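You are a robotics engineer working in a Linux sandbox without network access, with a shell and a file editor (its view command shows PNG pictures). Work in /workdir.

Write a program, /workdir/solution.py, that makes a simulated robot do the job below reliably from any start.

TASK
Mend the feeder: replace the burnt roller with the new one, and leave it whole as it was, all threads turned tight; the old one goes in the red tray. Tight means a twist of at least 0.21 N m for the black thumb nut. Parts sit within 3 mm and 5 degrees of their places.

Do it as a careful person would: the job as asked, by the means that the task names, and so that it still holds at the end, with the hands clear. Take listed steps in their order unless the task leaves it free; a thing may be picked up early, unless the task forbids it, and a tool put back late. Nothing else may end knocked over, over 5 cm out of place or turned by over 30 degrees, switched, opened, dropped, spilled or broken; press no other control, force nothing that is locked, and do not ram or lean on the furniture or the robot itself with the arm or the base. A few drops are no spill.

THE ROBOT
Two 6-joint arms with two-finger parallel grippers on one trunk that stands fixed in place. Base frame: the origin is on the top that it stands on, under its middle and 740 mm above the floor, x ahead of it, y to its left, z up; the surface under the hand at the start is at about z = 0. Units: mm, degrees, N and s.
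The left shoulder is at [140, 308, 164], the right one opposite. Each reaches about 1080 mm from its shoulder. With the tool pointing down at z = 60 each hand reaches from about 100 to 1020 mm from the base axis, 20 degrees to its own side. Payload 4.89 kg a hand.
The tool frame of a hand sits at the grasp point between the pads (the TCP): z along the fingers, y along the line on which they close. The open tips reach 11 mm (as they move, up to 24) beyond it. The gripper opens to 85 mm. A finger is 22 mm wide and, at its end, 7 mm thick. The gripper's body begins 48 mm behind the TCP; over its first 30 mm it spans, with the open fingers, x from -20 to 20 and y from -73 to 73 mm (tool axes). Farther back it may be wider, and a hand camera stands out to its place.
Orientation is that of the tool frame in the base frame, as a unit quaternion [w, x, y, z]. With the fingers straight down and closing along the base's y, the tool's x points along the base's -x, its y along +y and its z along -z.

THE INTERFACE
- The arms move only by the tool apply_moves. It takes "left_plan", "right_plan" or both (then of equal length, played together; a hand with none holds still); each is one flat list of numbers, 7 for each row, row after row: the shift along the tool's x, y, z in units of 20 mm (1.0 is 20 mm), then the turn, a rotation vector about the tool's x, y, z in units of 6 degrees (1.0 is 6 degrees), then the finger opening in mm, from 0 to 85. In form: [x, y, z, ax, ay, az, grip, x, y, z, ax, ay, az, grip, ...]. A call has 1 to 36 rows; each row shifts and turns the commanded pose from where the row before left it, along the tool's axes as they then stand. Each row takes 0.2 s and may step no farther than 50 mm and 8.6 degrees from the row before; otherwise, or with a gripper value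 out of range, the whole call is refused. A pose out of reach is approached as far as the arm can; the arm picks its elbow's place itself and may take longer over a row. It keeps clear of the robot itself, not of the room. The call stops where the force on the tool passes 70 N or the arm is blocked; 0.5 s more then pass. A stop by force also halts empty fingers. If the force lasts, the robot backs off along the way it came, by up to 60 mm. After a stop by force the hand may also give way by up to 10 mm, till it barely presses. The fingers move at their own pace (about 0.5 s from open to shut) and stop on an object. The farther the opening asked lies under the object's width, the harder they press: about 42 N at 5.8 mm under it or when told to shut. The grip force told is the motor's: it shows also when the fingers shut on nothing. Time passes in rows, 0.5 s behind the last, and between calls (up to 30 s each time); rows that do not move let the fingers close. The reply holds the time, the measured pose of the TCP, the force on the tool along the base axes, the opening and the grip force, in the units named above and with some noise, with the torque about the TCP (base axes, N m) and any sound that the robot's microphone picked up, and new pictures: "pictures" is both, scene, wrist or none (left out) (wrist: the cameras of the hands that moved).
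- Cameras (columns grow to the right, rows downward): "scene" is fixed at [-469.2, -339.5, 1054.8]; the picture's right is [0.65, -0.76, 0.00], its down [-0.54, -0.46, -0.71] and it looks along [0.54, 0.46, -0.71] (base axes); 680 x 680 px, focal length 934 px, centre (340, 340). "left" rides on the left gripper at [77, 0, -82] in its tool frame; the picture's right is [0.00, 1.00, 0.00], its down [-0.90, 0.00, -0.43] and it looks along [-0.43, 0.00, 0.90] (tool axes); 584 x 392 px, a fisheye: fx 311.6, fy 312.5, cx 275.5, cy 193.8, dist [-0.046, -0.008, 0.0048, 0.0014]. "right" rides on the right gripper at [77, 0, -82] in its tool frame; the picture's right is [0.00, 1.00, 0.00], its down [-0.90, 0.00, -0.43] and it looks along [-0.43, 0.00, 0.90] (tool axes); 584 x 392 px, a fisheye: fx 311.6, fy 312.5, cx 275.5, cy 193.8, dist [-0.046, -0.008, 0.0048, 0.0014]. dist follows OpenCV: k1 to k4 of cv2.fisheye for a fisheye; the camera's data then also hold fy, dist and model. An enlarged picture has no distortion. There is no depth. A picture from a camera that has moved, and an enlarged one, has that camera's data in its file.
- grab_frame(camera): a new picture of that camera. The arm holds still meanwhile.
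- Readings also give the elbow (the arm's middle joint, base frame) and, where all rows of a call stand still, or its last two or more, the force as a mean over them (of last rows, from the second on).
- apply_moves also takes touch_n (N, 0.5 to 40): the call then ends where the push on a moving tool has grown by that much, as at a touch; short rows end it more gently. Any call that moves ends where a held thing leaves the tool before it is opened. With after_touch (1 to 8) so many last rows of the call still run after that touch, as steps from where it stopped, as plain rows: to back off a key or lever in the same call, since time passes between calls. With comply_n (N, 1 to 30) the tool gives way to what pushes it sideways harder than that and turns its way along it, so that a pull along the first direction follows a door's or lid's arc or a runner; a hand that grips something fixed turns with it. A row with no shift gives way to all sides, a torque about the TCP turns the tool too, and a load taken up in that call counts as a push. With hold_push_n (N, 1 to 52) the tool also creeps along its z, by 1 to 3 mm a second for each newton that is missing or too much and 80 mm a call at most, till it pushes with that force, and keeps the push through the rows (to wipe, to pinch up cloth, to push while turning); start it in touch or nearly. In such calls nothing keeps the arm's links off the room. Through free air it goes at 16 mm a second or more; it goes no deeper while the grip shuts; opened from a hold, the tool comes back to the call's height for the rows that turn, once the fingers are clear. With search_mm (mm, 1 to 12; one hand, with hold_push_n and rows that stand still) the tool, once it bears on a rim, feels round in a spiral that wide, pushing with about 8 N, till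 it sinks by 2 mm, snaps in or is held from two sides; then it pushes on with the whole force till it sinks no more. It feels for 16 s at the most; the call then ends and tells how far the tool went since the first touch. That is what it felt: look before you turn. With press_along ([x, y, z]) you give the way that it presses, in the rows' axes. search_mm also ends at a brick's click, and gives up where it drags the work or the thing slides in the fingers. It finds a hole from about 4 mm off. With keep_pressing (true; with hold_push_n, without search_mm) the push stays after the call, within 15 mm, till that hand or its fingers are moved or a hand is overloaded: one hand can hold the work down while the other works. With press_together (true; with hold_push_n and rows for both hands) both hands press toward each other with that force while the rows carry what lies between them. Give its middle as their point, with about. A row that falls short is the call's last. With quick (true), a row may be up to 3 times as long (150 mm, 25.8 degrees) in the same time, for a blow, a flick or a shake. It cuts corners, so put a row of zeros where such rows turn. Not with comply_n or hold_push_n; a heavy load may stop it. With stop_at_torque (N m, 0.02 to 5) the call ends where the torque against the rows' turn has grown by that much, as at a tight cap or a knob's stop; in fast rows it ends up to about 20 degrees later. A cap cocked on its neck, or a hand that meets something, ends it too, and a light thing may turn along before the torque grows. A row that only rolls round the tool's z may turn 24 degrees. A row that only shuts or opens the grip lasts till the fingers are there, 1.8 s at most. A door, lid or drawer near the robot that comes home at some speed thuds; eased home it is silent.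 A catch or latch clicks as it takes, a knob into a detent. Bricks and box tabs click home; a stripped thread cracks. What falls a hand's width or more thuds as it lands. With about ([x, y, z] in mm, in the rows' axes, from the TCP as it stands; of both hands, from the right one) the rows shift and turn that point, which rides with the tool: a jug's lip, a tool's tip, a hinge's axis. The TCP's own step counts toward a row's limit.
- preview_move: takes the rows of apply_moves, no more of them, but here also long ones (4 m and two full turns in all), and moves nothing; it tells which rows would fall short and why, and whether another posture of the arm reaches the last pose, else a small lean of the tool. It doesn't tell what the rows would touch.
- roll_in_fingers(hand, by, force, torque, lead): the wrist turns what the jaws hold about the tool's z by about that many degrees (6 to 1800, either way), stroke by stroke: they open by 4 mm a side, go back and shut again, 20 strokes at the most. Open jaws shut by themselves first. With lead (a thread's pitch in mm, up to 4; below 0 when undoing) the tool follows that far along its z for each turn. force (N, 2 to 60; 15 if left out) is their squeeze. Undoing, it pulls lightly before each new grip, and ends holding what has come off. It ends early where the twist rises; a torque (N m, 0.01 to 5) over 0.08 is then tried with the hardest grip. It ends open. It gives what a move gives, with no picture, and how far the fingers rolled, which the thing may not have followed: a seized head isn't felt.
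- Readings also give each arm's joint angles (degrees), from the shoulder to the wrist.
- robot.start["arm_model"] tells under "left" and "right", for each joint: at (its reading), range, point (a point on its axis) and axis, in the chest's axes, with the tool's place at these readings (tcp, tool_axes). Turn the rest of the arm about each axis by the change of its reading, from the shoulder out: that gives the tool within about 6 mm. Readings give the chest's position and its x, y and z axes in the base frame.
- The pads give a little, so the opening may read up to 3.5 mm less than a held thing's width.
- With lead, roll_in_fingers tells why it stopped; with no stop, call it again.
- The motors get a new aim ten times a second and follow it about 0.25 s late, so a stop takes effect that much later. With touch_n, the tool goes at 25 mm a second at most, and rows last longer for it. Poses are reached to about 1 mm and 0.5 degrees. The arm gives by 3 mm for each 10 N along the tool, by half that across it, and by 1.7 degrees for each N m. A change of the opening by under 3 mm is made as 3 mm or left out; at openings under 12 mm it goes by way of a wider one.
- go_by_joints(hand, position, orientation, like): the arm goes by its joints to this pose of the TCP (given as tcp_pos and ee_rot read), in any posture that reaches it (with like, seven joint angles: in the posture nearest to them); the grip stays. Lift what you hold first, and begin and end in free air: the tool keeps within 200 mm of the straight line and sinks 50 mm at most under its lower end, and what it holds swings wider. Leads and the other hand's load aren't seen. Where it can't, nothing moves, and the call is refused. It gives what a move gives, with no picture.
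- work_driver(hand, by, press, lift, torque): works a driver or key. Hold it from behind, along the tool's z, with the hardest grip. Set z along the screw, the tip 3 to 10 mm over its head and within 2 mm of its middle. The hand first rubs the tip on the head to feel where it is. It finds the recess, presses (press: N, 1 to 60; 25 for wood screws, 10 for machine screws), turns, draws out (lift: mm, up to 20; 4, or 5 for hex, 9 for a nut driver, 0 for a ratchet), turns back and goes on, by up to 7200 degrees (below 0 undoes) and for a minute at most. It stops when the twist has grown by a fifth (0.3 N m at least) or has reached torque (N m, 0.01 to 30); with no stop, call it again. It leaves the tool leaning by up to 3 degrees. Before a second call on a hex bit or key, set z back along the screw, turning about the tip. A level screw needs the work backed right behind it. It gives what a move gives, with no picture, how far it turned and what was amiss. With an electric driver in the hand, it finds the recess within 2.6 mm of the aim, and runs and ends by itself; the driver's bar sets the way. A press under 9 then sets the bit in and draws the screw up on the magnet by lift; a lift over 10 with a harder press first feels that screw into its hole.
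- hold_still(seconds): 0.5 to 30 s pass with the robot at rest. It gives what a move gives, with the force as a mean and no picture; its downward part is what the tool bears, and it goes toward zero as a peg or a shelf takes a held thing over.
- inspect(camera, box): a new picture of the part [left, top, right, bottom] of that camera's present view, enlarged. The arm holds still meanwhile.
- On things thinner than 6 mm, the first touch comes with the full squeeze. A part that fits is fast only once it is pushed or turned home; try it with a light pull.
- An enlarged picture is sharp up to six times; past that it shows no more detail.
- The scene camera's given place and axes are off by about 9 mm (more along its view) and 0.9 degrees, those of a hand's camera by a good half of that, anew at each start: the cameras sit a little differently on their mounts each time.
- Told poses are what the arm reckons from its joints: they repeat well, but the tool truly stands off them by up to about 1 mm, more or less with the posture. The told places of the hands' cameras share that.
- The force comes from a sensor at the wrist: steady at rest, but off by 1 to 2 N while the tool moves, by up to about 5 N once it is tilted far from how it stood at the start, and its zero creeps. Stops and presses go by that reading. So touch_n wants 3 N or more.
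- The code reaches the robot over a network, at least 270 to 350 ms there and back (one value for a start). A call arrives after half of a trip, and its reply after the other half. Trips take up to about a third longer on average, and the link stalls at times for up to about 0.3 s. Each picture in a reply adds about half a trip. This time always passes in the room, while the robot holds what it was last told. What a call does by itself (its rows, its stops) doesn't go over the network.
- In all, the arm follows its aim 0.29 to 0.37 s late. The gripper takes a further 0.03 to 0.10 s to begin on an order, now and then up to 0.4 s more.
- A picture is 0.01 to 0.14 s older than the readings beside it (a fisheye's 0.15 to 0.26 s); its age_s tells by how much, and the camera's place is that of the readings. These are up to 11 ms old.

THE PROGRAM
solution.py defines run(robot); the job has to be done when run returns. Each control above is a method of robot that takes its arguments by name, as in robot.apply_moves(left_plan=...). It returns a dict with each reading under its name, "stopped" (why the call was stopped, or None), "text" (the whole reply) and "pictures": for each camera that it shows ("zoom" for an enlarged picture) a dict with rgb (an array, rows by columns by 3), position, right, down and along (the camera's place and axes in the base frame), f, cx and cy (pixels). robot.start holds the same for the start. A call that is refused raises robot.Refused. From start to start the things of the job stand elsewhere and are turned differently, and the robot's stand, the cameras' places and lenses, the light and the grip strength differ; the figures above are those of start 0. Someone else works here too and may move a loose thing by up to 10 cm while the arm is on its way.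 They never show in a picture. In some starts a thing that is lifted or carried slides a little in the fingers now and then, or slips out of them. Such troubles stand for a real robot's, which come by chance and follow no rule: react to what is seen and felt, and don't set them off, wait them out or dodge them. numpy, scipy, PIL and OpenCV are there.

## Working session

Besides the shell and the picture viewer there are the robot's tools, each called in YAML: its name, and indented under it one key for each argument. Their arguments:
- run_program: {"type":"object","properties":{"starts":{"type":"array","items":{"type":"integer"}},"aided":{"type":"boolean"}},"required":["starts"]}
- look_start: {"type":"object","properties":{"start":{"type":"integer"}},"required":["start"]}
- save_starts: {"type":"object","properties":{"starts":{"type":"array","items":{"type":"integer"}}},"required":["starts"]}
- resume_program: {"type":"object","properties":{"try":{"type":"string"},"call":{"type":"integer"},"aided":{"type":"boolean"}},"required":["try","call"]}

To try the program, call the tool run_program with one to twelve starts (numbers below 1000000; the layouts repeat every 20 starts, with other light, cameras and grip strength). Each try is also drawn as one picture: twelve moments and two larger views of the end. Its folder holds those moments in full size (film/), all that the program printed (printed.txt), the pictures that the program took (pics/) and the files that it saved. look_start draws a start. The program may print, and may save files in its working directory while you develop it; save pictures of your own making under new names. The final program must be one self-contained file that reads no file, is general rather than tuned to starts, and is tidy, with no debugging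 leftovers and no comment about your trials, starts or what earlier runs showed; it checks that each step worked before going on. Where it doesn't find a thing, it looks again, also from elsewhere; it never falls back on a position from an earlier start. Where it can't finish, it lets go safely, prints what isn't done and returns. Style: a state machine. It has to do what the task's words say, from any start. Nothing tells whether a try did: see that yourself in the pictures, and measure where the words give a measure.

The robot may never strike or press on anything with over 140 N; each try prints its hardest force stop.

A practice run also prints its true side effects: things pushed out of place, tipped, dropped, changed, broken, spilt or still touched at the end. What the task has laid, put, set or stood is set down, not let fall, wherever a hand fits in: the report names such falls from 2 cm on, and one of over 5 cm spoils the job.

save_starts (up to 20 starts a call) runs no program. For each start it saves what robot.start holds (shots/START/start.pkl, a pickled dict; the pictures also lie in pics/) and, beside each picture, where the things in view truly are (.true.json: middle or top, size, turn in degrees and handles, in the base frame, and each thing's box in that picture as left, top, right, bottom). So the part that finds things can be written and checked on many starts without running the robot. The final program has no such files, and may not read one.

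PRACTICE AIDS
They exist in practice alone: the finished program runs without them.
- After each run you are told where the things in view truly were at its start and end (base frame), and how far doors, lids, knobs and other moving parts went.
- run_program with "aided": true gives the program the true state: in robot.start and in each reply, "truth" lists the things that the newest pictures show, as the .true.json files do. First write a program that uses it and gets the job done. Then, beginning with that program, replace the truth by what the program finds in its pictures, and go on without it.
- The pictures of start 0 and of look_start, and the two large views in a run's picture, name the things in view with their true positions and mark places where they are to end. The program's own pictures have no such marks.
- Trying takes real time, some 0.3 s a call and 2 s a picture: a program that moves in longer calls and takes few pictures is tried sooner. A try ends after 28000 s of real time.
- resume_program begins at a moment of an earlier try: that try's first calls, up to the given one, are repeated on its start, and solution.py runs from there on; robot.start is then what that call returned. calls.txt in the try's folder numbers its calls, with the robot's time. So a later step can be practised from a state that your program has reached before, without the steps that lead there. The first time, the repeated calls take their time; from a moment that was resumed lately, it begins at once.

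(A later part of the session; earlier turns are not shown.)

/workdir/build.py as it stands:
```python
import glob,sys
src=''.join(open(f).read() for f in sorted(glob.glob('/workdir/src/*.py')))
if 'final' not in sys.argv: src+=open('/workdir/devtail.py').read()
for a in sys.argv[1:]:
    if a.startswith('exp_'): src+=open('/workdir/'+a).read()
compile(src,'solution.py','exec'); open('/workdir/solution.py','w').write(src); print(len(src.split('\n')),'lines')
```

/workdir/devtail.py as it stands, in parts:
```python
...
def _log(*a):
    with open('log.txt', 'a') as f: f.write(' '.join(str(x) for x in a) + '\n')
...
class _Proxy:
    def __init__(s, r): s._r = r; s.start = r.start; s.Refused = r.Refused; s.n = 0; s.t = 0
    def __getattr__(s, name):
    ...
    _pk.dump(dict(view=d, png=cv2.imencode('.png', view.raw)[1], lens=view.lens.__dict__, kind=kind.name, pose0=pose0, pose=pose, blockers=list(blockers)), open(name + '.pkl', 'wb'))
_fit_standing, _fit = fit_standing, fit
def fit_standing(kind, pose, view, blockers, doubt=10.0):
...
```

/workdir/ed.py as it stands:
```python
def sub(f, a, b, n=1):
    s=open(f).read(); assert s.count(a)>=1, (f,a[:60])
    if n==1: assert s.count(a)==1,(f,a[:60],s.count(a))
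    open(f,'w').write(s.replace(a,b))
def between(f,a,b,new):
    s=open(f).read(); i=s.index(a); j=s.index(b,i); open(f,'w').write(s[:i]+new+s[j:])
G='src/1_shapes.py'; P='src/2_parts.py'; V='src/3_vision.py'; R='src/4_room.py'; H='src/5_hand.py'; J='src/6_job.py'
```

run_program:
  starts: [300,305,308,312,313,315,317,319,304,310,302,306]
  aided: false

```text
start 300: the program ran to its end; ended at 46 s after 26 calls; force stops 0; side effects: none; picture: runs/017_start300/film.png
truly, at the start (base frame, mm): metal drive roller middle [270.0, 272.0, 42.0], turned -90.0 degrees; new roller middle [149.0, 281.0, 24.0], turned -16.0 degrees; brass collar middle [270.0, 272.0, 72.0], turned -90.0 degrees; brass collar middle [270.0, 228.0, 72.0], turned -90.0 degrees; bridge bar middle [270.0, 250.0, 83.0], turned -90.0 degrees; orange guard middle [270.0, 250.0, 100.0], turned -90.0 degrees; blue shaft cap middle [270.0, 273.0, 95.0], turned -90.0 degrees; blue shaft cap middle [270.0, 228.0, 95.0], turned -90.0 degrees; black thumb nut middle [270.0, 342.0, 100.0], turned -90.0 degrees; black thumb nut middle [270.0, 158.0, 100.0], turned -90.0 degrees; burnt roller middle [270.0, 228.0, 42.0], turned -90.0 degrees; scrap top [157.0, 23.0, 4.0], turned -60.0 degrees; leaflet middle [567.0, 368.0, 133.0], turned -107.0 degrees; red tray middle [157.0, 23.0, 18.0], turned -60.0 degrees
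truly, at the end (base frame, mm): metal drive roller middle [270.0, 272.0, 42.0], turned -90.0 degrees; new roller middle [149.0, 281.0, 24.0], turned -16.0 degrees; brass collar middle [270.0, 272.0, 72.0], turned -90.0 degrees; brass collar middle [270.0, 228.0, 72.0], turned -90.0 degrees; bridge bar middle [270.0, 250.0, 83.0], turned -90.0 degrees; orange guard middle [270.0, 250.0, 100.0], turned -90.0 degrees; blue shaft cap middle [270.0, 273.0, 95.0], turned -90.0 degrees; blue shaft cap middle [270.0, 228.0, 95.0], turned -90.0 degrees; black thumb nut middle [270.0, 342.0, 100.0], turned -90.0 degrees; black thumb nut middle [270.0, 158.0, 100.0], turned -90.0 degrees; burnt roller middle [270.0, 228.0, 42.0], turned -90.0 degrees; scrap top [157.0, 23.0, 4.0], turned -60.0 degrees; red tray middle [157.0, 23.0, 18.0], turned -60.0 degrees; leaflet middle [567.0, 368.0, 133.0], turned -107.0 degrees
^^^^^^^^^^^^^^^^^^^^^^^^^^^^^^^^^^^^^^^^
                         self.blockers(self.guard), mount_doubt)
                         ^^^^^^^^^^^^^^^^^^^^^^^^^^^^^^^^^^^^^^^
  File "solution.py", line 1631, in fit
    if who in dir(Job): _dump(who, kind, pose, *r, views[-1], blockers)
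                        ~~~~~^^^^^^^^^^^^^^^^^^^^^^^^^^^^^^^^^^^^^^^^^^
  File "solution.py", line 1616, in _dump
    tr = [(t.get('centre'), t.get('yaw'), t.get('tilt')) for t in tr if kind.name.split()[-1] in t['name'] and 'centre' in t and np.hypot(*(np.array(t['centre'][:2]) - pose[:2, 3])) < 130]
                                                                  ^^
TypeError: 'function' object is not iterable

95s real, cpu 6;

start 305: the program ran to its end; ended at 40 s after 26 calls; force stops 0; side effects: none; picture: runs/017_start305/film.png
truly, at the start (base frame, mm): metal drive roller middle [270.0, -227.0, 42.0], turned -90.0 degrees; new roller middle [111.0, -231.0, 24.0], turned -135.0 degrees; bridge bar middle [270.0, -250.0, 83.0], turned -90.0 degrees; orange guard middle [270.0, -250.0, 100.0], turned -90.0 degrees; black thumb nut middle [270.0, -158.0, 100.0], turned -90.0 degrees; black thumb nut middle [270.0, -342.0, 100.0], turned -90.0 degrees; burnt roller middle [270.0, -272.0, 42.0], turned -90.0 degrees; scrap top [315.0, -520.0, 4.0], turned -63.0 degrees; red tray middle [315.0, -520.0, 18.0], turned -63.0 degrees; leaflet middle [551.0, -289.0, 133.0], turned -102.0 degrees
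truly, at the end (base frame, mm): metal drive roller middle [270.0, -227.0, 42.0], turned -90.0 degrees; new roller middle [111.0, -231.0, 24.0], turned -135.0 degrees; bridge bar middle [270.0, -250.0, 83.0], turned -90.0 degrees; orange guard middle [270.0, -250.0, 100.0], turned -90.0 degrees; black thumb nut middle [270.0, -158.0, 100.0], turned -90.0 degrees; black thumb nut middle [270.0, -342.0, 100.0], turned -90.0 degrees; burnt roller middle [270.0, -272.0, 42.0], turned -90.0 degrees; scrap top [315.0, -520.0, 4.0], turned -63.0 degrees; leaflet middle [551.0, -289.0, 133.0], turned -102.0 degrees; red tray middle [315.0, -520.0, 18.0], turned -63.0 degrees
^^^^^^^^^^^^^^^^^^^^^^^^^^^^^^^^^^^^^^^^
                         self.blockers(self.guard), mount_doubt)
                         ^^^^^^^^^^^^^^^^^^^^^^^^^^^^^^^^^^^^^^^
  File "solution.py", line 1631, in fit
    if who in dir(Job): _dump(who, kind, pose, *r, views[-1], blockers)
                        ~~~~~^^^^^^^^^^^^^^^^^^^^^^^^^^^^^^^^^^^^^^^^^^
  File "solution.py", line 1616, in _dump
    tr = [(t.get('centre'), t.get('yaw'), t.get('tilt')) for t in tr if kind.name.split()[-1] in t['name'] and 'centre' in t and np.hypot(*(np.array(t['centre'][:2]) - pose[:2, 3])) < 130]
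                                                                  ^^
TypeError: 'function' object is not iterable

86s real, cpu 6;

start 308: the program ran to its end; ended at 41 s after 26 calls; force stops 0; side effects: none; picture: runs/017_start308/film.png
truly, at the start (base frame, mm): metal drive roller middle [281.0, -253.0, 42.0], turned -45.0 degrees; new roller middle [143.0, -162.0, 24.0], turned 127.0 degrees; brass collar middle [281.0, -253.0, 72.0], turned -45.0 degrees; brass collar middle [313.0, -285.0, 72.0], turned -45.0 degrees; bridge bar middle [297.0, -269.0, 83.0], turned -45.0 degrees; orange guard middle [297.0, -269.0, 100.0], turned -45.0 degrees; blue shaft cap middle [281.0, -253.0, 95.0], turned -45.0 degrees; blue shaft cap middle [313.0, -285.0, 95.0], turned -45.0 degrees; black thumb nut middle [232.0, -204.0, 100.0], turned -45.0 degrees; black thumb nut middle [362.0, -334.0, 100.0], turned -45.0 degrees; burnt roller middle [313.0, -285.0, 42.0], turned -45.0 degrees; scrap top [295.0, -463.0, 4.0], turned -45.0 degrees; leaflet middle [564.0, -159.0, 133.0], turned -50.0 degrees
truly, at the end (base frame, mm): metal drive roller middle [281.0, -253.0, 42.0], turned -45.0 degrees; new roller middle [143.0, -162.0, 24.0], turned 127.0 degrees; brass collar middle [281.0, -253.0, 72.0], turned -45.0 degrees; brass collar middle [313.0, -285.0, 72.0], turned -45.0 degrees; bridge bar middle [297.0, -269.0, 83.0], turned -45.0 degrees; orange guard middle [297.0, -269.0, 100.0], turned -45.0 degrees; blue shaft cap middle [281.0, -253.0, 95.0], turned -45.0 degrees; blue shaft cap middle [313.0, -285.0, 95.0], turned -45.0 degrees; black thumb nut middle [232.0, -204.0, 100.0], turned -45.0 degrees; black thumb nut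 middle [362.0, -334.0, 100.0], turned -45.0 degrees; burnt roller middle [313.0, -285.0, 42.0], turned -45.0 degrees; scrap top [295.0, -463.0, 4.0], turned -45.0 degrees; red tray middle [295.0, -463.0, 18.0], turned -45.0 degrees; leaflet middle [564.0, -159.0, 133.0], turned -50.0 degrees
^^^^^^^^^^^^^^^^^^^^^^^^^^^^^^^^^^^^^^^^
                         self.blockers(self.guard), mount_doubt)
                         ^^^^^^^^^^^^^^^^^^^^^^^^^^^^^^^^^^^^^^^
  File "solution.py", line 1631, in fit
    if who in dir(Job): _dump(who, kind, pose, *r, views[-1], blockers)
                        ~~~~~^^^^^^^^^^^^^^^^^^^^^^^^^^^^^^^^^^^^^^^^^^
  File "solution.py", line 1616, in _dump
    tr = [(t.get('centre'), t.get('yaw'), t.get('tilt')) for t in tr if kind.name.split()[-1] in t['name'] and 'centre' in t and np.hypot(*(np.array(t['centre'][:2]) - pose[:2, 3])) < 130]
                                                                  ^^
TypeError: 'function' object is not iterable

89s real, cpu 6;

start 312: the program ran to its end; ended at 41 s after 26 calls; force stops 0; side effects: none; picture: runs/017_start312/film.png
truly, at the start (base frame, mm): metal drive roller middle [210.0, -182.0, 42.0], turned -45.0 degrees; new roller middle [48.0, -105.0, 24.0], turned 153.0 degrees; bridge bar middle [226.0, -198.0, 83.0], turned -45.0 degrees; orange guard middle [226.0, -198.0, 100.0], turned -45.0 degrees; black thumb nut middle [161.0, -133.0, 100.0], turned -45.0 degrees; black thumb nut middle [291.0, -263.0, 100.0], turned -45.0 degrees; burnt roller middle [242.0, -214.0, 42.0], turned -45.0 degrees; scrap top [339.0, -447.0, 4.0], turned -18.0 degrees; leaflet middle [513.0, -45.0, 133.0], turned -54.0 degrees; red tray middle [339.0, -447.0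, 18.0], turned -18.0 degrees
truly, at the end (base frame, mm): metal drive roller middle [210.0, -182.0, 42.0], turned -45.0 degrees; new roller middle [48.0, -105.0, 24.0], turned 153.0 degrees; bridge bar middle [226.0, -198.0, 83.0], turned -45.0 degrees; orange guard middle [226.0, -198.0, 100.0], turned -45.0 degrees; black thumb nut middle [161.0, -133.0, 100.0], turned -45.0 degrees; black thumb nut middle [291.0, -263.0, 100.0], turned -45.0 degrees; burnt roller middle [242.0, -214.0, 42.0], turned -45.0 degrees; scrap top [339.0, -447.0, 4.0], turned -18.0 degrees; red tray middle [339.0, -447.0, 18.0], turned -18.0 degrees; leaflet middle [513.0, -45.0, 133.0], turned -54.0 degrees
^^^^^^^^^^^^^^^^^^^^^^^^^^^^^^^^^^^^^^^^
                         self.blockers(self.guard), mount_doubt)
                         ^^^^^^^^^^^^^^^^^^^^^^^^^^^^^^^^^^^^^^^
  File "solution.py", line 1631, in fit
    if who in dir(Job): _dump(who, kind, pose, *r, views[-1], blockers)
                        ~~~~~^^^^^^^^^^^^^^^^^^^^^^^^^^^^^^^^^^^^^^^^^^
  File "solution.py", line 1616, in _dump
    tr = [(t.get('centre'), t.get('yaw'), t.get('tilt')) for t in tr if kind.name.split()[-1] in t['name'] and 'centre' in t and np.hypot(*(np.array(t['centre'][:2]) - pose[:2, 3])) < 130]
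                                                                  ^^
TypeError: 'function' object is not iterable

85s real, cpu 6;

start 313: the program ran to its end; ended at 42 s after 26 calls; force stops 0; side effects: none; picture: runs/017_start313/film.png
truly, at the start (base frame, mm): metal drive roller middle [270.0, 72.0, 42.0], turned -90.0 degrees; new roller middle [141.0, 56.0, 24.0], turned 6.0 degrees; brass collar middle [270.0, 72.0, 72.0], turned -90.0 degrees; brass collar middle [270.0, 28.0, 72.0], turned -90.0 degrees; bridge bar middle [270.0, 50.0, 83.0], turned -90.0 degrees; orange guard middle [270.0, 50.0, 100.0], turned -90.0 degrees; black thumb nut middle [270.0, 142.0, 100.0], turned -90.0 degrees; black thumb nut middle [270.0, -42.0, 100.0], turned -90.0 degrees; burnt roller middle [270.0, 28.0, 42.0], turned -90.0 degrees; scrap top [296.0, -214.0, 4.0], turned -83.0 degrees; leaflet middle [603.0, -22.0, 133.0], turned -106.0 degrees; red tray middle [296.0, -214.0, 18.0], turned -83.0 degrees
truly, at the end (base frame, mm): metal drive roller middle [270.0, 72.0, 42.0], turned -90.0 degrees; new roller middle [141.0, 56.0, 24.0], turned 6.0 degrees; bridge bar middle [270.0, 50.0, 83.0], turned -90.0 degrees; orange guard middle [270.0, 50.0, 100.0], turned -90.0 degrees; black thumb nut middle [270.0, 142.0, 100.0], turned -90.0 degrees; black thumb nut middle [270.0, -42.0, 100.0], turned -90.0 degrees; burnt roller middle [270.0, 28.0, 42.0], turned -90.0 degrees; scrap top [296.0, -214.0, 4.0], turned -83.0 degrees; red tray middle [296.0, -214.0, 18.0], turned -83.0 degrees; leaflet middle [603.0, -22.0, 133.0], turned -106.0 degrees
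^^^^^^^^^^^^^^^^^^^^^^^^^^^^^^^^^^^^^^^^
                         self.blockers(self.guard), mount_doubt)
                         ^^^^^^^^^^^^^^^^^^^^^^^^^^^^^^^^^^^^^^^
  File "solution.py", line 1631, in fit
    if who in dir(Job): _dump(who, kind, pose, *r, views[-1], blockers)
                        ~~~~~^^^^^^^^^^^^^^^^^^^^^^^^^^^^^^^^^^^^^^^^^^
  File "solution.py", line 1616, in _dump
    tr = [(t.get('centre'), t.get('yaw'), t.get('tilt')) for t in tr if kind.name.split()[-1] in t['name'] and 'centre' in t and np.hypot(*(np.array(t['centre'][:2]) - pose[:2, 3])) < 130]
                                                                  ^^
TypeError: 'function' object is not iterable

83s real, cpu 6;

start 315: the program ran to its end; ended at 43 s after 26 calls; force stops 0; side effects: none; picture: runs/017_start315/film.png
truly, at the start (base frame, mm): metal drive roller middle [270.0, 72.0, 42.0], turned -90.0 degrees; new roller middle [255.0, 275.0, 24.0], turned -41.0 degrees; bridge bar middle [270.0, 50.0, 83.0], turned -90.0 degrees; orange guard middle [270.0, 50.0, 100.0], turned -90.0 degrees; black thumb nut middle [270.0, 142.0, 100.0], turned -90.0 degrees; black thumb nut middle [270.0, -42.0, 100.0], turned -90.0 degrees; burnt roller middle [270.0, 28.0, 42.0], turned -90.0 degrees; scrap top [136.0, -91.0, 4.0], turned -58.0 degrees; leaflet middle [666.0, 161.0, 133.0], turned -91.0 degrees
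truly, at the end (base frame, mm): metal drive roller middle [270.0, 72.0, 42.0], turned -90.0 degrees; new roller middle [255.0, 275.0, 24.0], turned -41.0 degrees; bridge bar middle [270.0, 50.0, 83.0], turned -90.0 degrees; orange guard middle [270.0, 50.0, 100.0], turned -90.0 degrees; black thumb nut middle [270.0, 142.0, 100.0], turned -90.0 degrees; black thumb nut middle [270.0, -42.0, 100.0], turned -90.0 degrees; burnt roller middle [270.0, 28.0, 42.0], turned -90.0 degrees; red tray middle [136.0, -91.0, 18.0], turned -58.0 degrees; leaflet middle [666.0, 161.0, 133.0], turned -91.0 degrees
^^^^^^^^^^^^^^^^^^^^^^^^^^^^^^^^^^^^^^^^
                         self.blockers(self.guard), mount_doubt)
                         ^^^^^^^^^^^^^^^^^^^^^^^^^^^^^^^^^^^^^^^
  File "solution.py", line 1631, in fit
    if who in dir(Job): _dump(who, kind, pose, *r, views[-1], blockers)
                        ~~~~~^^^^^^^^^^^^^^^^^^^^^^^^^^^^^^^^^^^^^^^^^^
  File "solution.py", line 1616, in _dump
    tr = [(t.get('centre'), t.get('yaw'), t.get('tilt')) for t in tr if kind.name.split()[-1] in t['name'] and 'centre' in t and np.hypot(*(np.array(t['centre'][:2]) - pose[:2, 3])) < 130]
                                                                  ^^
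TypeError: 'function' object is not iterable

83s real, cpu 6;

start 317: the program ran to its end; ended at 43 s after 26 calls; force stops 0; side effects: none; picture: runs/017_start317/film.png
truly, at the start (base frame, mm): metal drive roller middle [270.0, -227.0, 42.0], turned -90.0 degrees; new roller middle [246.0, 92.0, 24.0], turned -91.0 degrees; bridge bar middle [270.0, -250.0, 83.0], turned -90.0 degrees; orange guard middle [270.0, -250.0, 100.0], turned -90.0 degrees; black thumb nut middle [270.0, -158.0, 100.0], turned -90.0 degrees; black thumb nut middle [270.0, -342.0, 100.0], turned -90.0 degrees; burnt roller middle [270.0, -272.0, 42.0], turned -90.0 degrees; scrap top [270.0, -502.0, 4.0], turned -118.0 degrees; leaflet middle [536.0, -260.0, 133.0], turned -103.0 degrees; red tray middle [270.0, -502.0, 18.0], turned -118.0 degrees
truly, at the end (base frame, mm): metal drive roller middle [270.0, -227.0, 42.0], turned -90.0 degrees; new roller middle [246.0, 92.0, 24.0], turned -91.0 degrees; bridge bar middle [270.0, -250.0, 83.0], turned -90.0 degrees; orange guard middle [270.0, -250.0, 100.0], turned -90.0 degrees; black thumb nut middle [270.0, -158.0, 100.0], turned -90.0 degrees; black thumb nut middle [270.0, -342.0, 100.0], turned -90.0 degrees; burnt roller middle [270.0, -272.0, 42.0], turned -90.0 degrees; scrap top [270.0, -502.0, 4.0], turned -118.0 degrees; leaflet middle [536.0, -260.0, 133.0], turned -103.0 degrees; red tray middle [270.0, -502.0, 18.0], turned -118.0 degrees
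^^^^^^^^^^^^^^^^^^^^^^^^^^^^^^^^^^^^^^^^
                         self.blockers(self.guard), mount_doubt)
                         ^^^^^^^^^^^^^^^^^^^^^^^^^^^^^^^^^^^^^^^
  File "solution.py", line 1631, in fit
    if who in dir(Job): _dump(who, kind, pose, *r, views[-1], blockers)
                        ~~~~~^^^^^^^^^^^^^^^^^^^^^^^^^^^^^^^^^^^^^^^^^^
  File "solution.py", line 1616, in _dump
    tr = [(t.get('centre'), t.get('yaw'), t.get('tilt')) for t in tr if kind.name.split()[-1] in t['name'] and 'centre' in t and np.hypot(*(np.array(t['centre'][:2]) - pose[:2, 3])) < 130]
                                                                  ^^
TypeError: 'function' object is not iterable

93s real, cpu 6;

start 319: the program ran to its end; ended at 43 s after 26 calls; force stops 0; side effects: none; picture: runs/017_start319/film.png
truly, at the start (base frame, mm): metal drive roller middle [270.0, -27.0, 42.0], turned -90.0 degrees; new roller middle [166.0, 28.0, 24.0], turned 139.0 degrees; bridge bar middle [270.0, -50.0, 83.0], turned -90.0 degrees; orange guard middle [270.0, -50.0, 100.0], turned -90.0 degrees; black thumb nut middle [270.0, 42.0, 100.0], turned -90.0 degrees; black thumb nut middle [270.0, -142.0, 100.0], turned -90.0 degrees; burnt roller middle [270.0, -72.0, 42.0], turned -90.0 degrees; scrap top [152.0, -223.0, 4.0], turned -120.0 degrees; leaflet middle [602.0, -46.0, 133.0], turned -109.0 degrees
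truly, at the end (base frame, mm): new roller middle [166.0, 28.0, 24.0], turned 139.0 degrees; bridge bar middle [270.0, -50.0, 83.0], turned -90.0 degrees; orange guard middle [270.0, -50.0, 100.0], turned -90.0 degrees; black thumb nut middle [270.0, 42.0, 100.0], turned -90.0 degrees; black thumb nut middle [270.0, -142.0, 100.0], turned -90.0 degrees; burnt roller middle [270.0, -72.0, 42.0], turned -90.0 degrees; scrap top [152.0, -223.0, 4.0], turned -120.0 degrees; red tray middle [152.0, -223.0, 18.0], turned -120.0 degrees; leaflet middle [602.0, -46.0, 133.0], turned -109.0 degrees
^^^^^^^^^^^^^^^^^^^^^^^^^^^^^^^^^^^^^^^^
                         self.blockers(self.guard), mount_doubt)
                         ^^^^^^^^^^^^^^^^^^^^^^^^^^^^^^^^^^^^^^^
  File "solution.py", line 1631, in fit
    if who in dir(Job): _dump(who, kind, pose, *r, views[-1], blockers)
                        ~~~~~^^^^^^^^^^^^^^^^^^^^^^^^^^^^^^^^^^^^^^^^^^
  File "solution.py", line 1616, in _dump
    tr = [(t.get('centre'), t.get('yaw'), t.get('tilt')) for t in tr if kind.name.split()[-1] in t['name'] and 'centre' in t and np.hypot(*(np.array(t['centre'][:2]) - pose[:2, 3])) < 130]
                                                                  ^^
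TypeError: 'function' object is not iterable

85s real, cpu 6;

start 304: the program ran to its end; ended at 43 s after 26 calls; force stops 0; side effects: none; picture: runs/017_start304/film.png
truly, at the start (base frame, mm): metal drive roller middle [270.0, -127.0, 42.0], turned -90.0 degrees; new roller middle [392.0, -204.0, 24.0], turned -19.0 degrees; bridge bar middle [270.0, -150.0, 83.0], turned -90.0 degrees; orange guard middle [270.0, -150.0, 100.0], turned -90.0 degrees; black thumb nut middle [270.0, -58.0, 100.0], turned -90.0 degrees; black thumb nut middle [270.0, -242.0, 100.0], turned -90.0 degrees; burnt roller middle [270.0, -172.0, 42.0], turned -90.0 degrees; scrap top [241.0, -371.0, 4.0], turned -72.0 degrees; leaflet middle [577.0, -274.0, 133.0], turned -81.0 degrees; red tray middle [241.0, -371.0, 18.0], turned -72.0 degrees
truly, at the end (base frame, mm): metal drive roller middle [270.0, -127.0, 42.0], turned -90.0 degrees; new roller middle [392.0, -204.0, 24.0], turned -19.0 degrees; bridge bar middle [270.0, -150.0, 83.0], turned -90.0 degrees; orange guard middle [270.0, -150.0, 100.0], turned -90.0 degrees; black thumb nut middle [270.0, -58.0, 100.0], turned -90.0 degrees; black thumb nut middle [270.0, -242.0, 100.0], turned -90.0 degrees; burnt roller middle [270.0, -172.0, 42.0], turned -90.0 degrees; scrap top [241.0, -371.0, 4.0], turned -72.0 degrees; red tray middle [241.0, -371.0, 18.0], turned -72.0 degrees; leaflet middle [577.0, -274.0, 133.0], turned -81.0 degrees
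^^^^^^^^^^^^^^^^^^^^^^^^^^^^^^^^^^^^^^^^
                         self.blockers(self.guard), mount_doubt)
                         ^^^^^^^^^^^^^^^^^^^^^^^^^^^^^^^^^^^^^^^
  File "solution.py", line 1631, in fit
    if who in dir(Job): _dump(who, kind, pose, *r, views[-1], blockers)
                        ~~~~~^^^^^^^^^^^^^^^^^^^^^^^^^^^^^^^^^^^^^^^^^^
  File "solution.py", line 1616, in _dump
    tr = [(t.get('centre'), t.get('yaw'), t.get('tilt')) for t in tr if kind.name.split()[-1] in t['name'] and 'centre' in t and np.hypot(*(np.array(t['centre'][:2]) - pose[:2, 3])) < 130]
                                                                  ^^
TypeError: 'function' object is not iterable

92s real, cpu 6;

start 310: the program ran to its end; ended at 44 s after 26 calls; force stops 0; side effects: none; picture: runs/017_start310/film.png
truly, at the start (base frame, mm): metal drive roller middle [270.0, -27.0, 42.0], turned -90.0 degrees; new roller middle [145.0, -45.0, 24.0], turned 137.0 degrees; bridge bar middle [270.0, -50.0, 83.0], turned -90.0 degrees; orange guard middle [270.0, -50.0, 100.0], turned -90.0 degrees; black thumb nut middle [270.0, 42.0, 100.0], turned -90.0 degrees; black thumb nut middle [270.0, -142.0, 100.0], turned -90.0 degrees; burnt roller middle [270.0, -72.0, 42.0], turned -90.0 degrees; scrap top [246.0, -280.0, 4.0], turned -116.0 degrees; leaflet middle [603.0, -142.0, 133.0], turned -93.0 degrees; red tray middle [246.0, -280.0, 18.0], turned -116.0 degrees
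truly, at the end (base frame, mm): new roller middle [145.0, -45.0, 24.0], turned 137.0 degrees; orange guard middle [270.0, -50.0, 100.0], turned -90.0 degrees; black thumb nut middle [270.0, 42.0, 100.0], turned -90.0 degrees; black thumb nut middle [270.0, -142.0, 100.0], turned -90.0 degrees; burnt roller middle [270.0, -72.0, 42.0], turned -90.0 degrees; scrap top [246.0, -280.0, 4.0], turned -116.0 degrees; red tray middle [246.0, -280.0, 18.0], turned -116.0 degrees; leaflet middle [603.0, -142.0, 133.0], turned -93.0 degrees
^^^^^^^^^^^^^^^^^^^^^^^^^^^^^^^^^^^^^^^^
                         self.blockers(self.guard), mount_doubt)
                         ^^^^^^^^^^^^^^^^^^^^^^^^^^^^^^^^^^^^^^^
  File "solution.py", line 1631, in fit
    if who in dir(Job): _dump(who, kind, pose, *r, views[-1], blockers)
                        ~~~~~^^^^^^^^^^^^^^^^^^^^^^^^^^^^^^^^^^^^^^^^^^
  File "solution.py", line 1616, in _dump
    tr = [(t.get('centre'), t.get('yaw'), t.get('tilt')) for t in tr if kind.name.split()[-1] in t['name'] and 'centre' in t and np.hypot(*(np.array(t['centre'][:2]) - pose[:2, 3])) < 130]
                                                                  ^^
TypeError: 'function' object is not iterable

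93s real, cpu 6;

start 302: the program ran to its end; ended at 42 s after 26 calls; force stops 0; side effects: none; picture: runs/017_start302/film.png
truly, at the start (base frame, mm): metal drive roller middle [281.0, -253.0, 42.0], turned -45.0 degrees; new roller middle [317.0, -120.0, 24.0], turned -168.0 degrees; bridge bar middle [297.0, -269.0, 83.0], turned -45.0 degrees; orange guard middle [297.0, -269.0, 100.0], turned -45.0 degrees; black thumb nut middle [232.0, -204.0, 100.0], turned -45.0 degrees; black thumb nut middle [362.0, -334.0, 100.0], turned -45.0 degrees; burnt roller middle [313.0, -285.0, 42.0], turned -45.0 degrees; scrap top [268.0, -439.0, 4.0], turned -140.0 degrees; leaflet middle [473.0, -13.0, 133.0], turned -36.0 degrees; red tray middle [268.0, -439.0, 18.0], turned -140.0 degrees
truly, at the end (base frame, mm): metal drive roller middle [281.0, -253.0, 42.0], turned -45.0 degrees; new roller middle [317.0, -120.0, 24.0], turned -168.0 degrees; bridge bar middle [297.0, -269.0, 83.0], turned -45.0 degrees; orange guard middle [297.0, -269.0, 100.0], turned -45.0 degrees; black thumb nut middle [232.0, -204.0, 100.0], turned -45.0 degrees; black thumb nut middle [362.0, -334.0, 100.0], turned -45.0 degrees; burnt roller middle [313.0, -285.0, 42.0], turned -45.0 degrees; scrap top [268.0, -439.0, 4.0], turned -140.0 degrees; red tray middle [268.0, -439.0, 18.0], turned -140.0 degrees; leaflet middle [473.0, -13.0, 133.0], turned -36.0 degrees
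^^^^^^^^^^^^^^^^^^^^^^^^^^^^^^^^^^^^^^^^
                         self.blockers(self.guard), mount_doubt)
                         ^^^^^^^^^^^^^^^^^^^^^^^^^^^^^^^^^^^^^^^
  File "solution.py", line 1631, in fit
    if who in dir(Job): _dump(who, kind, pose, *r, views[-1], blockers)
                        ~~~~~^^^^^^^^^^^^^^^^^^^^^^^^^^^^^^^^^^^^^^^^^^
  File "solution.py", line 1616, in _dump
    tr = [(t.get('centre'), t.get('yaw'), t.get('tilt')) for t in tr if kind.name.split()[-1] in t['name'] and 'centre' in t and np.hypot(*(np.array(t['centre'][:2]) - pose[:2, 3])) < 130]
                                                                  ^^
TypeError: 'function' object is not iterable

87s real, cpu 6;

start 306: the program ran to its end; ended at 41 s after 26 calls; force stops 0; side effects: none; picture: runs/017_start306/film.png
truly, at the start (base frame, mm): metal drive roller middle [210.0, -182.0, 42.0], turned -45.0 degrees; new roller middle [15.0, -187.0, 24.0], turned 1.0 degrees; brass collar middle [210.0, -182.0, 72.0], turned -45.0 degrees; brass collar middle [242.0, -214.0, 72.0], turned -45.0 degrees; bridge bar middle [226.0, -198.0, 83.0], turned -45.0 degrees; orange guard middle [226.0, -198.0, 100.0], turned -45.0 degrees; blue shaft cap middle [210.0, -182.0, 95.0], turned -45.0 degrees; blue shaft cap middle [242.0, -214.0, 95.0], turned -45.0 degrees; black thumb nut middle [161.0, -133.0, 100.0], turned -45.0 degrees; black thumb nut middle [291.0, -263.0, 100.0], turned -45.0 degrees; burnt roller middle [242.0, -214.0, 42.0], turned -45.0 degrees; scrap top [312.0, -426.0, 4.0], turned -45.0 degrees; leaflet middle [350.0, 87.0, 133.0], turned -33.0 degrees; red tray middle [312.0, -426.0, 18.0], turned -45.0 degrees
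truly, at the end (base frame, mm): metal drive roller middle [210.0, -182.0, 42.0], turned -45.0 degrees; new roller middle [15.0, -187.0, 24.0], turned 1.0 degrees; bridge bar middle [226.0, -198.0, 83.0], turned -45.0 degrees; orange guard middle [226.0, -198.0, 100.0], turned -45.0 degrees; black thumb nut middle [161.0, -133.0, 100.0], turned -45.0 degrees; black thumb nut middle [291.0, -263.0, 100.0], turned -45.0 degrees; burnt roller middle [242.0, -214.0, 42.0], turned -45.0 degrees; scrap top [312.0, -426.0, 4.0], turned -45.0 degrees; red tray middle [312.0, -426.0, 18.0], turned -45.0 degrees; leaflet middle [350.0, 87.0, 133.0], turned -33.0 degrees
^^^^^^^^^^^^^^^^^^^^^^^^^^^^^^^^^^^^^^^^
                         self.blockers(self.guard), mount_doubt)
                         ^^^^^^^^^^^^^^^^^^^^^^^^^^^^^^^^^^^^^^^
  File "solution.py", line 1631, in fit
    if who in dir(Job): _dump(who, kind, pose, *r, views[-1], blockers)
                        ~~~~~^^^^^^^^^^^^^^^^^^^^^^^^^^^^^^^^^^^^^^^^^^
  File "solution.py", line 1616, in _dump
    tr = [(t.get('centre'), t.get('yaw'), t.get('tilt')) for t in tr if kind.name.split()[-1] in t['name'] and 'centre' in t and np.hypot(*(np.array(t['centre'][:2]) - pose[:2, 3])) < 130]
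                                                                  ^^
TypeError: 'function' object is not iterable

85s real, cpu 6;
```

```bash
cd /workdir && python3 - <<'EOF'
from ed import *
sub('devtail.py',"s.n = 0; s.t = 0","s.n = 0; s.t = 0; s.truth = None")
sub('devtail.py',"_fit_standing, _fit = fit_standing, fit","""_dump0 = _dump
def _dump(*a):
    try: _dump0(*a)
    except Exception as e: _log('DUMP FAILED', repr(e))
_fit_standing, _fit = fit_standing, fit""")
EOF
python3 build.py
```

```text
1643 lines
```

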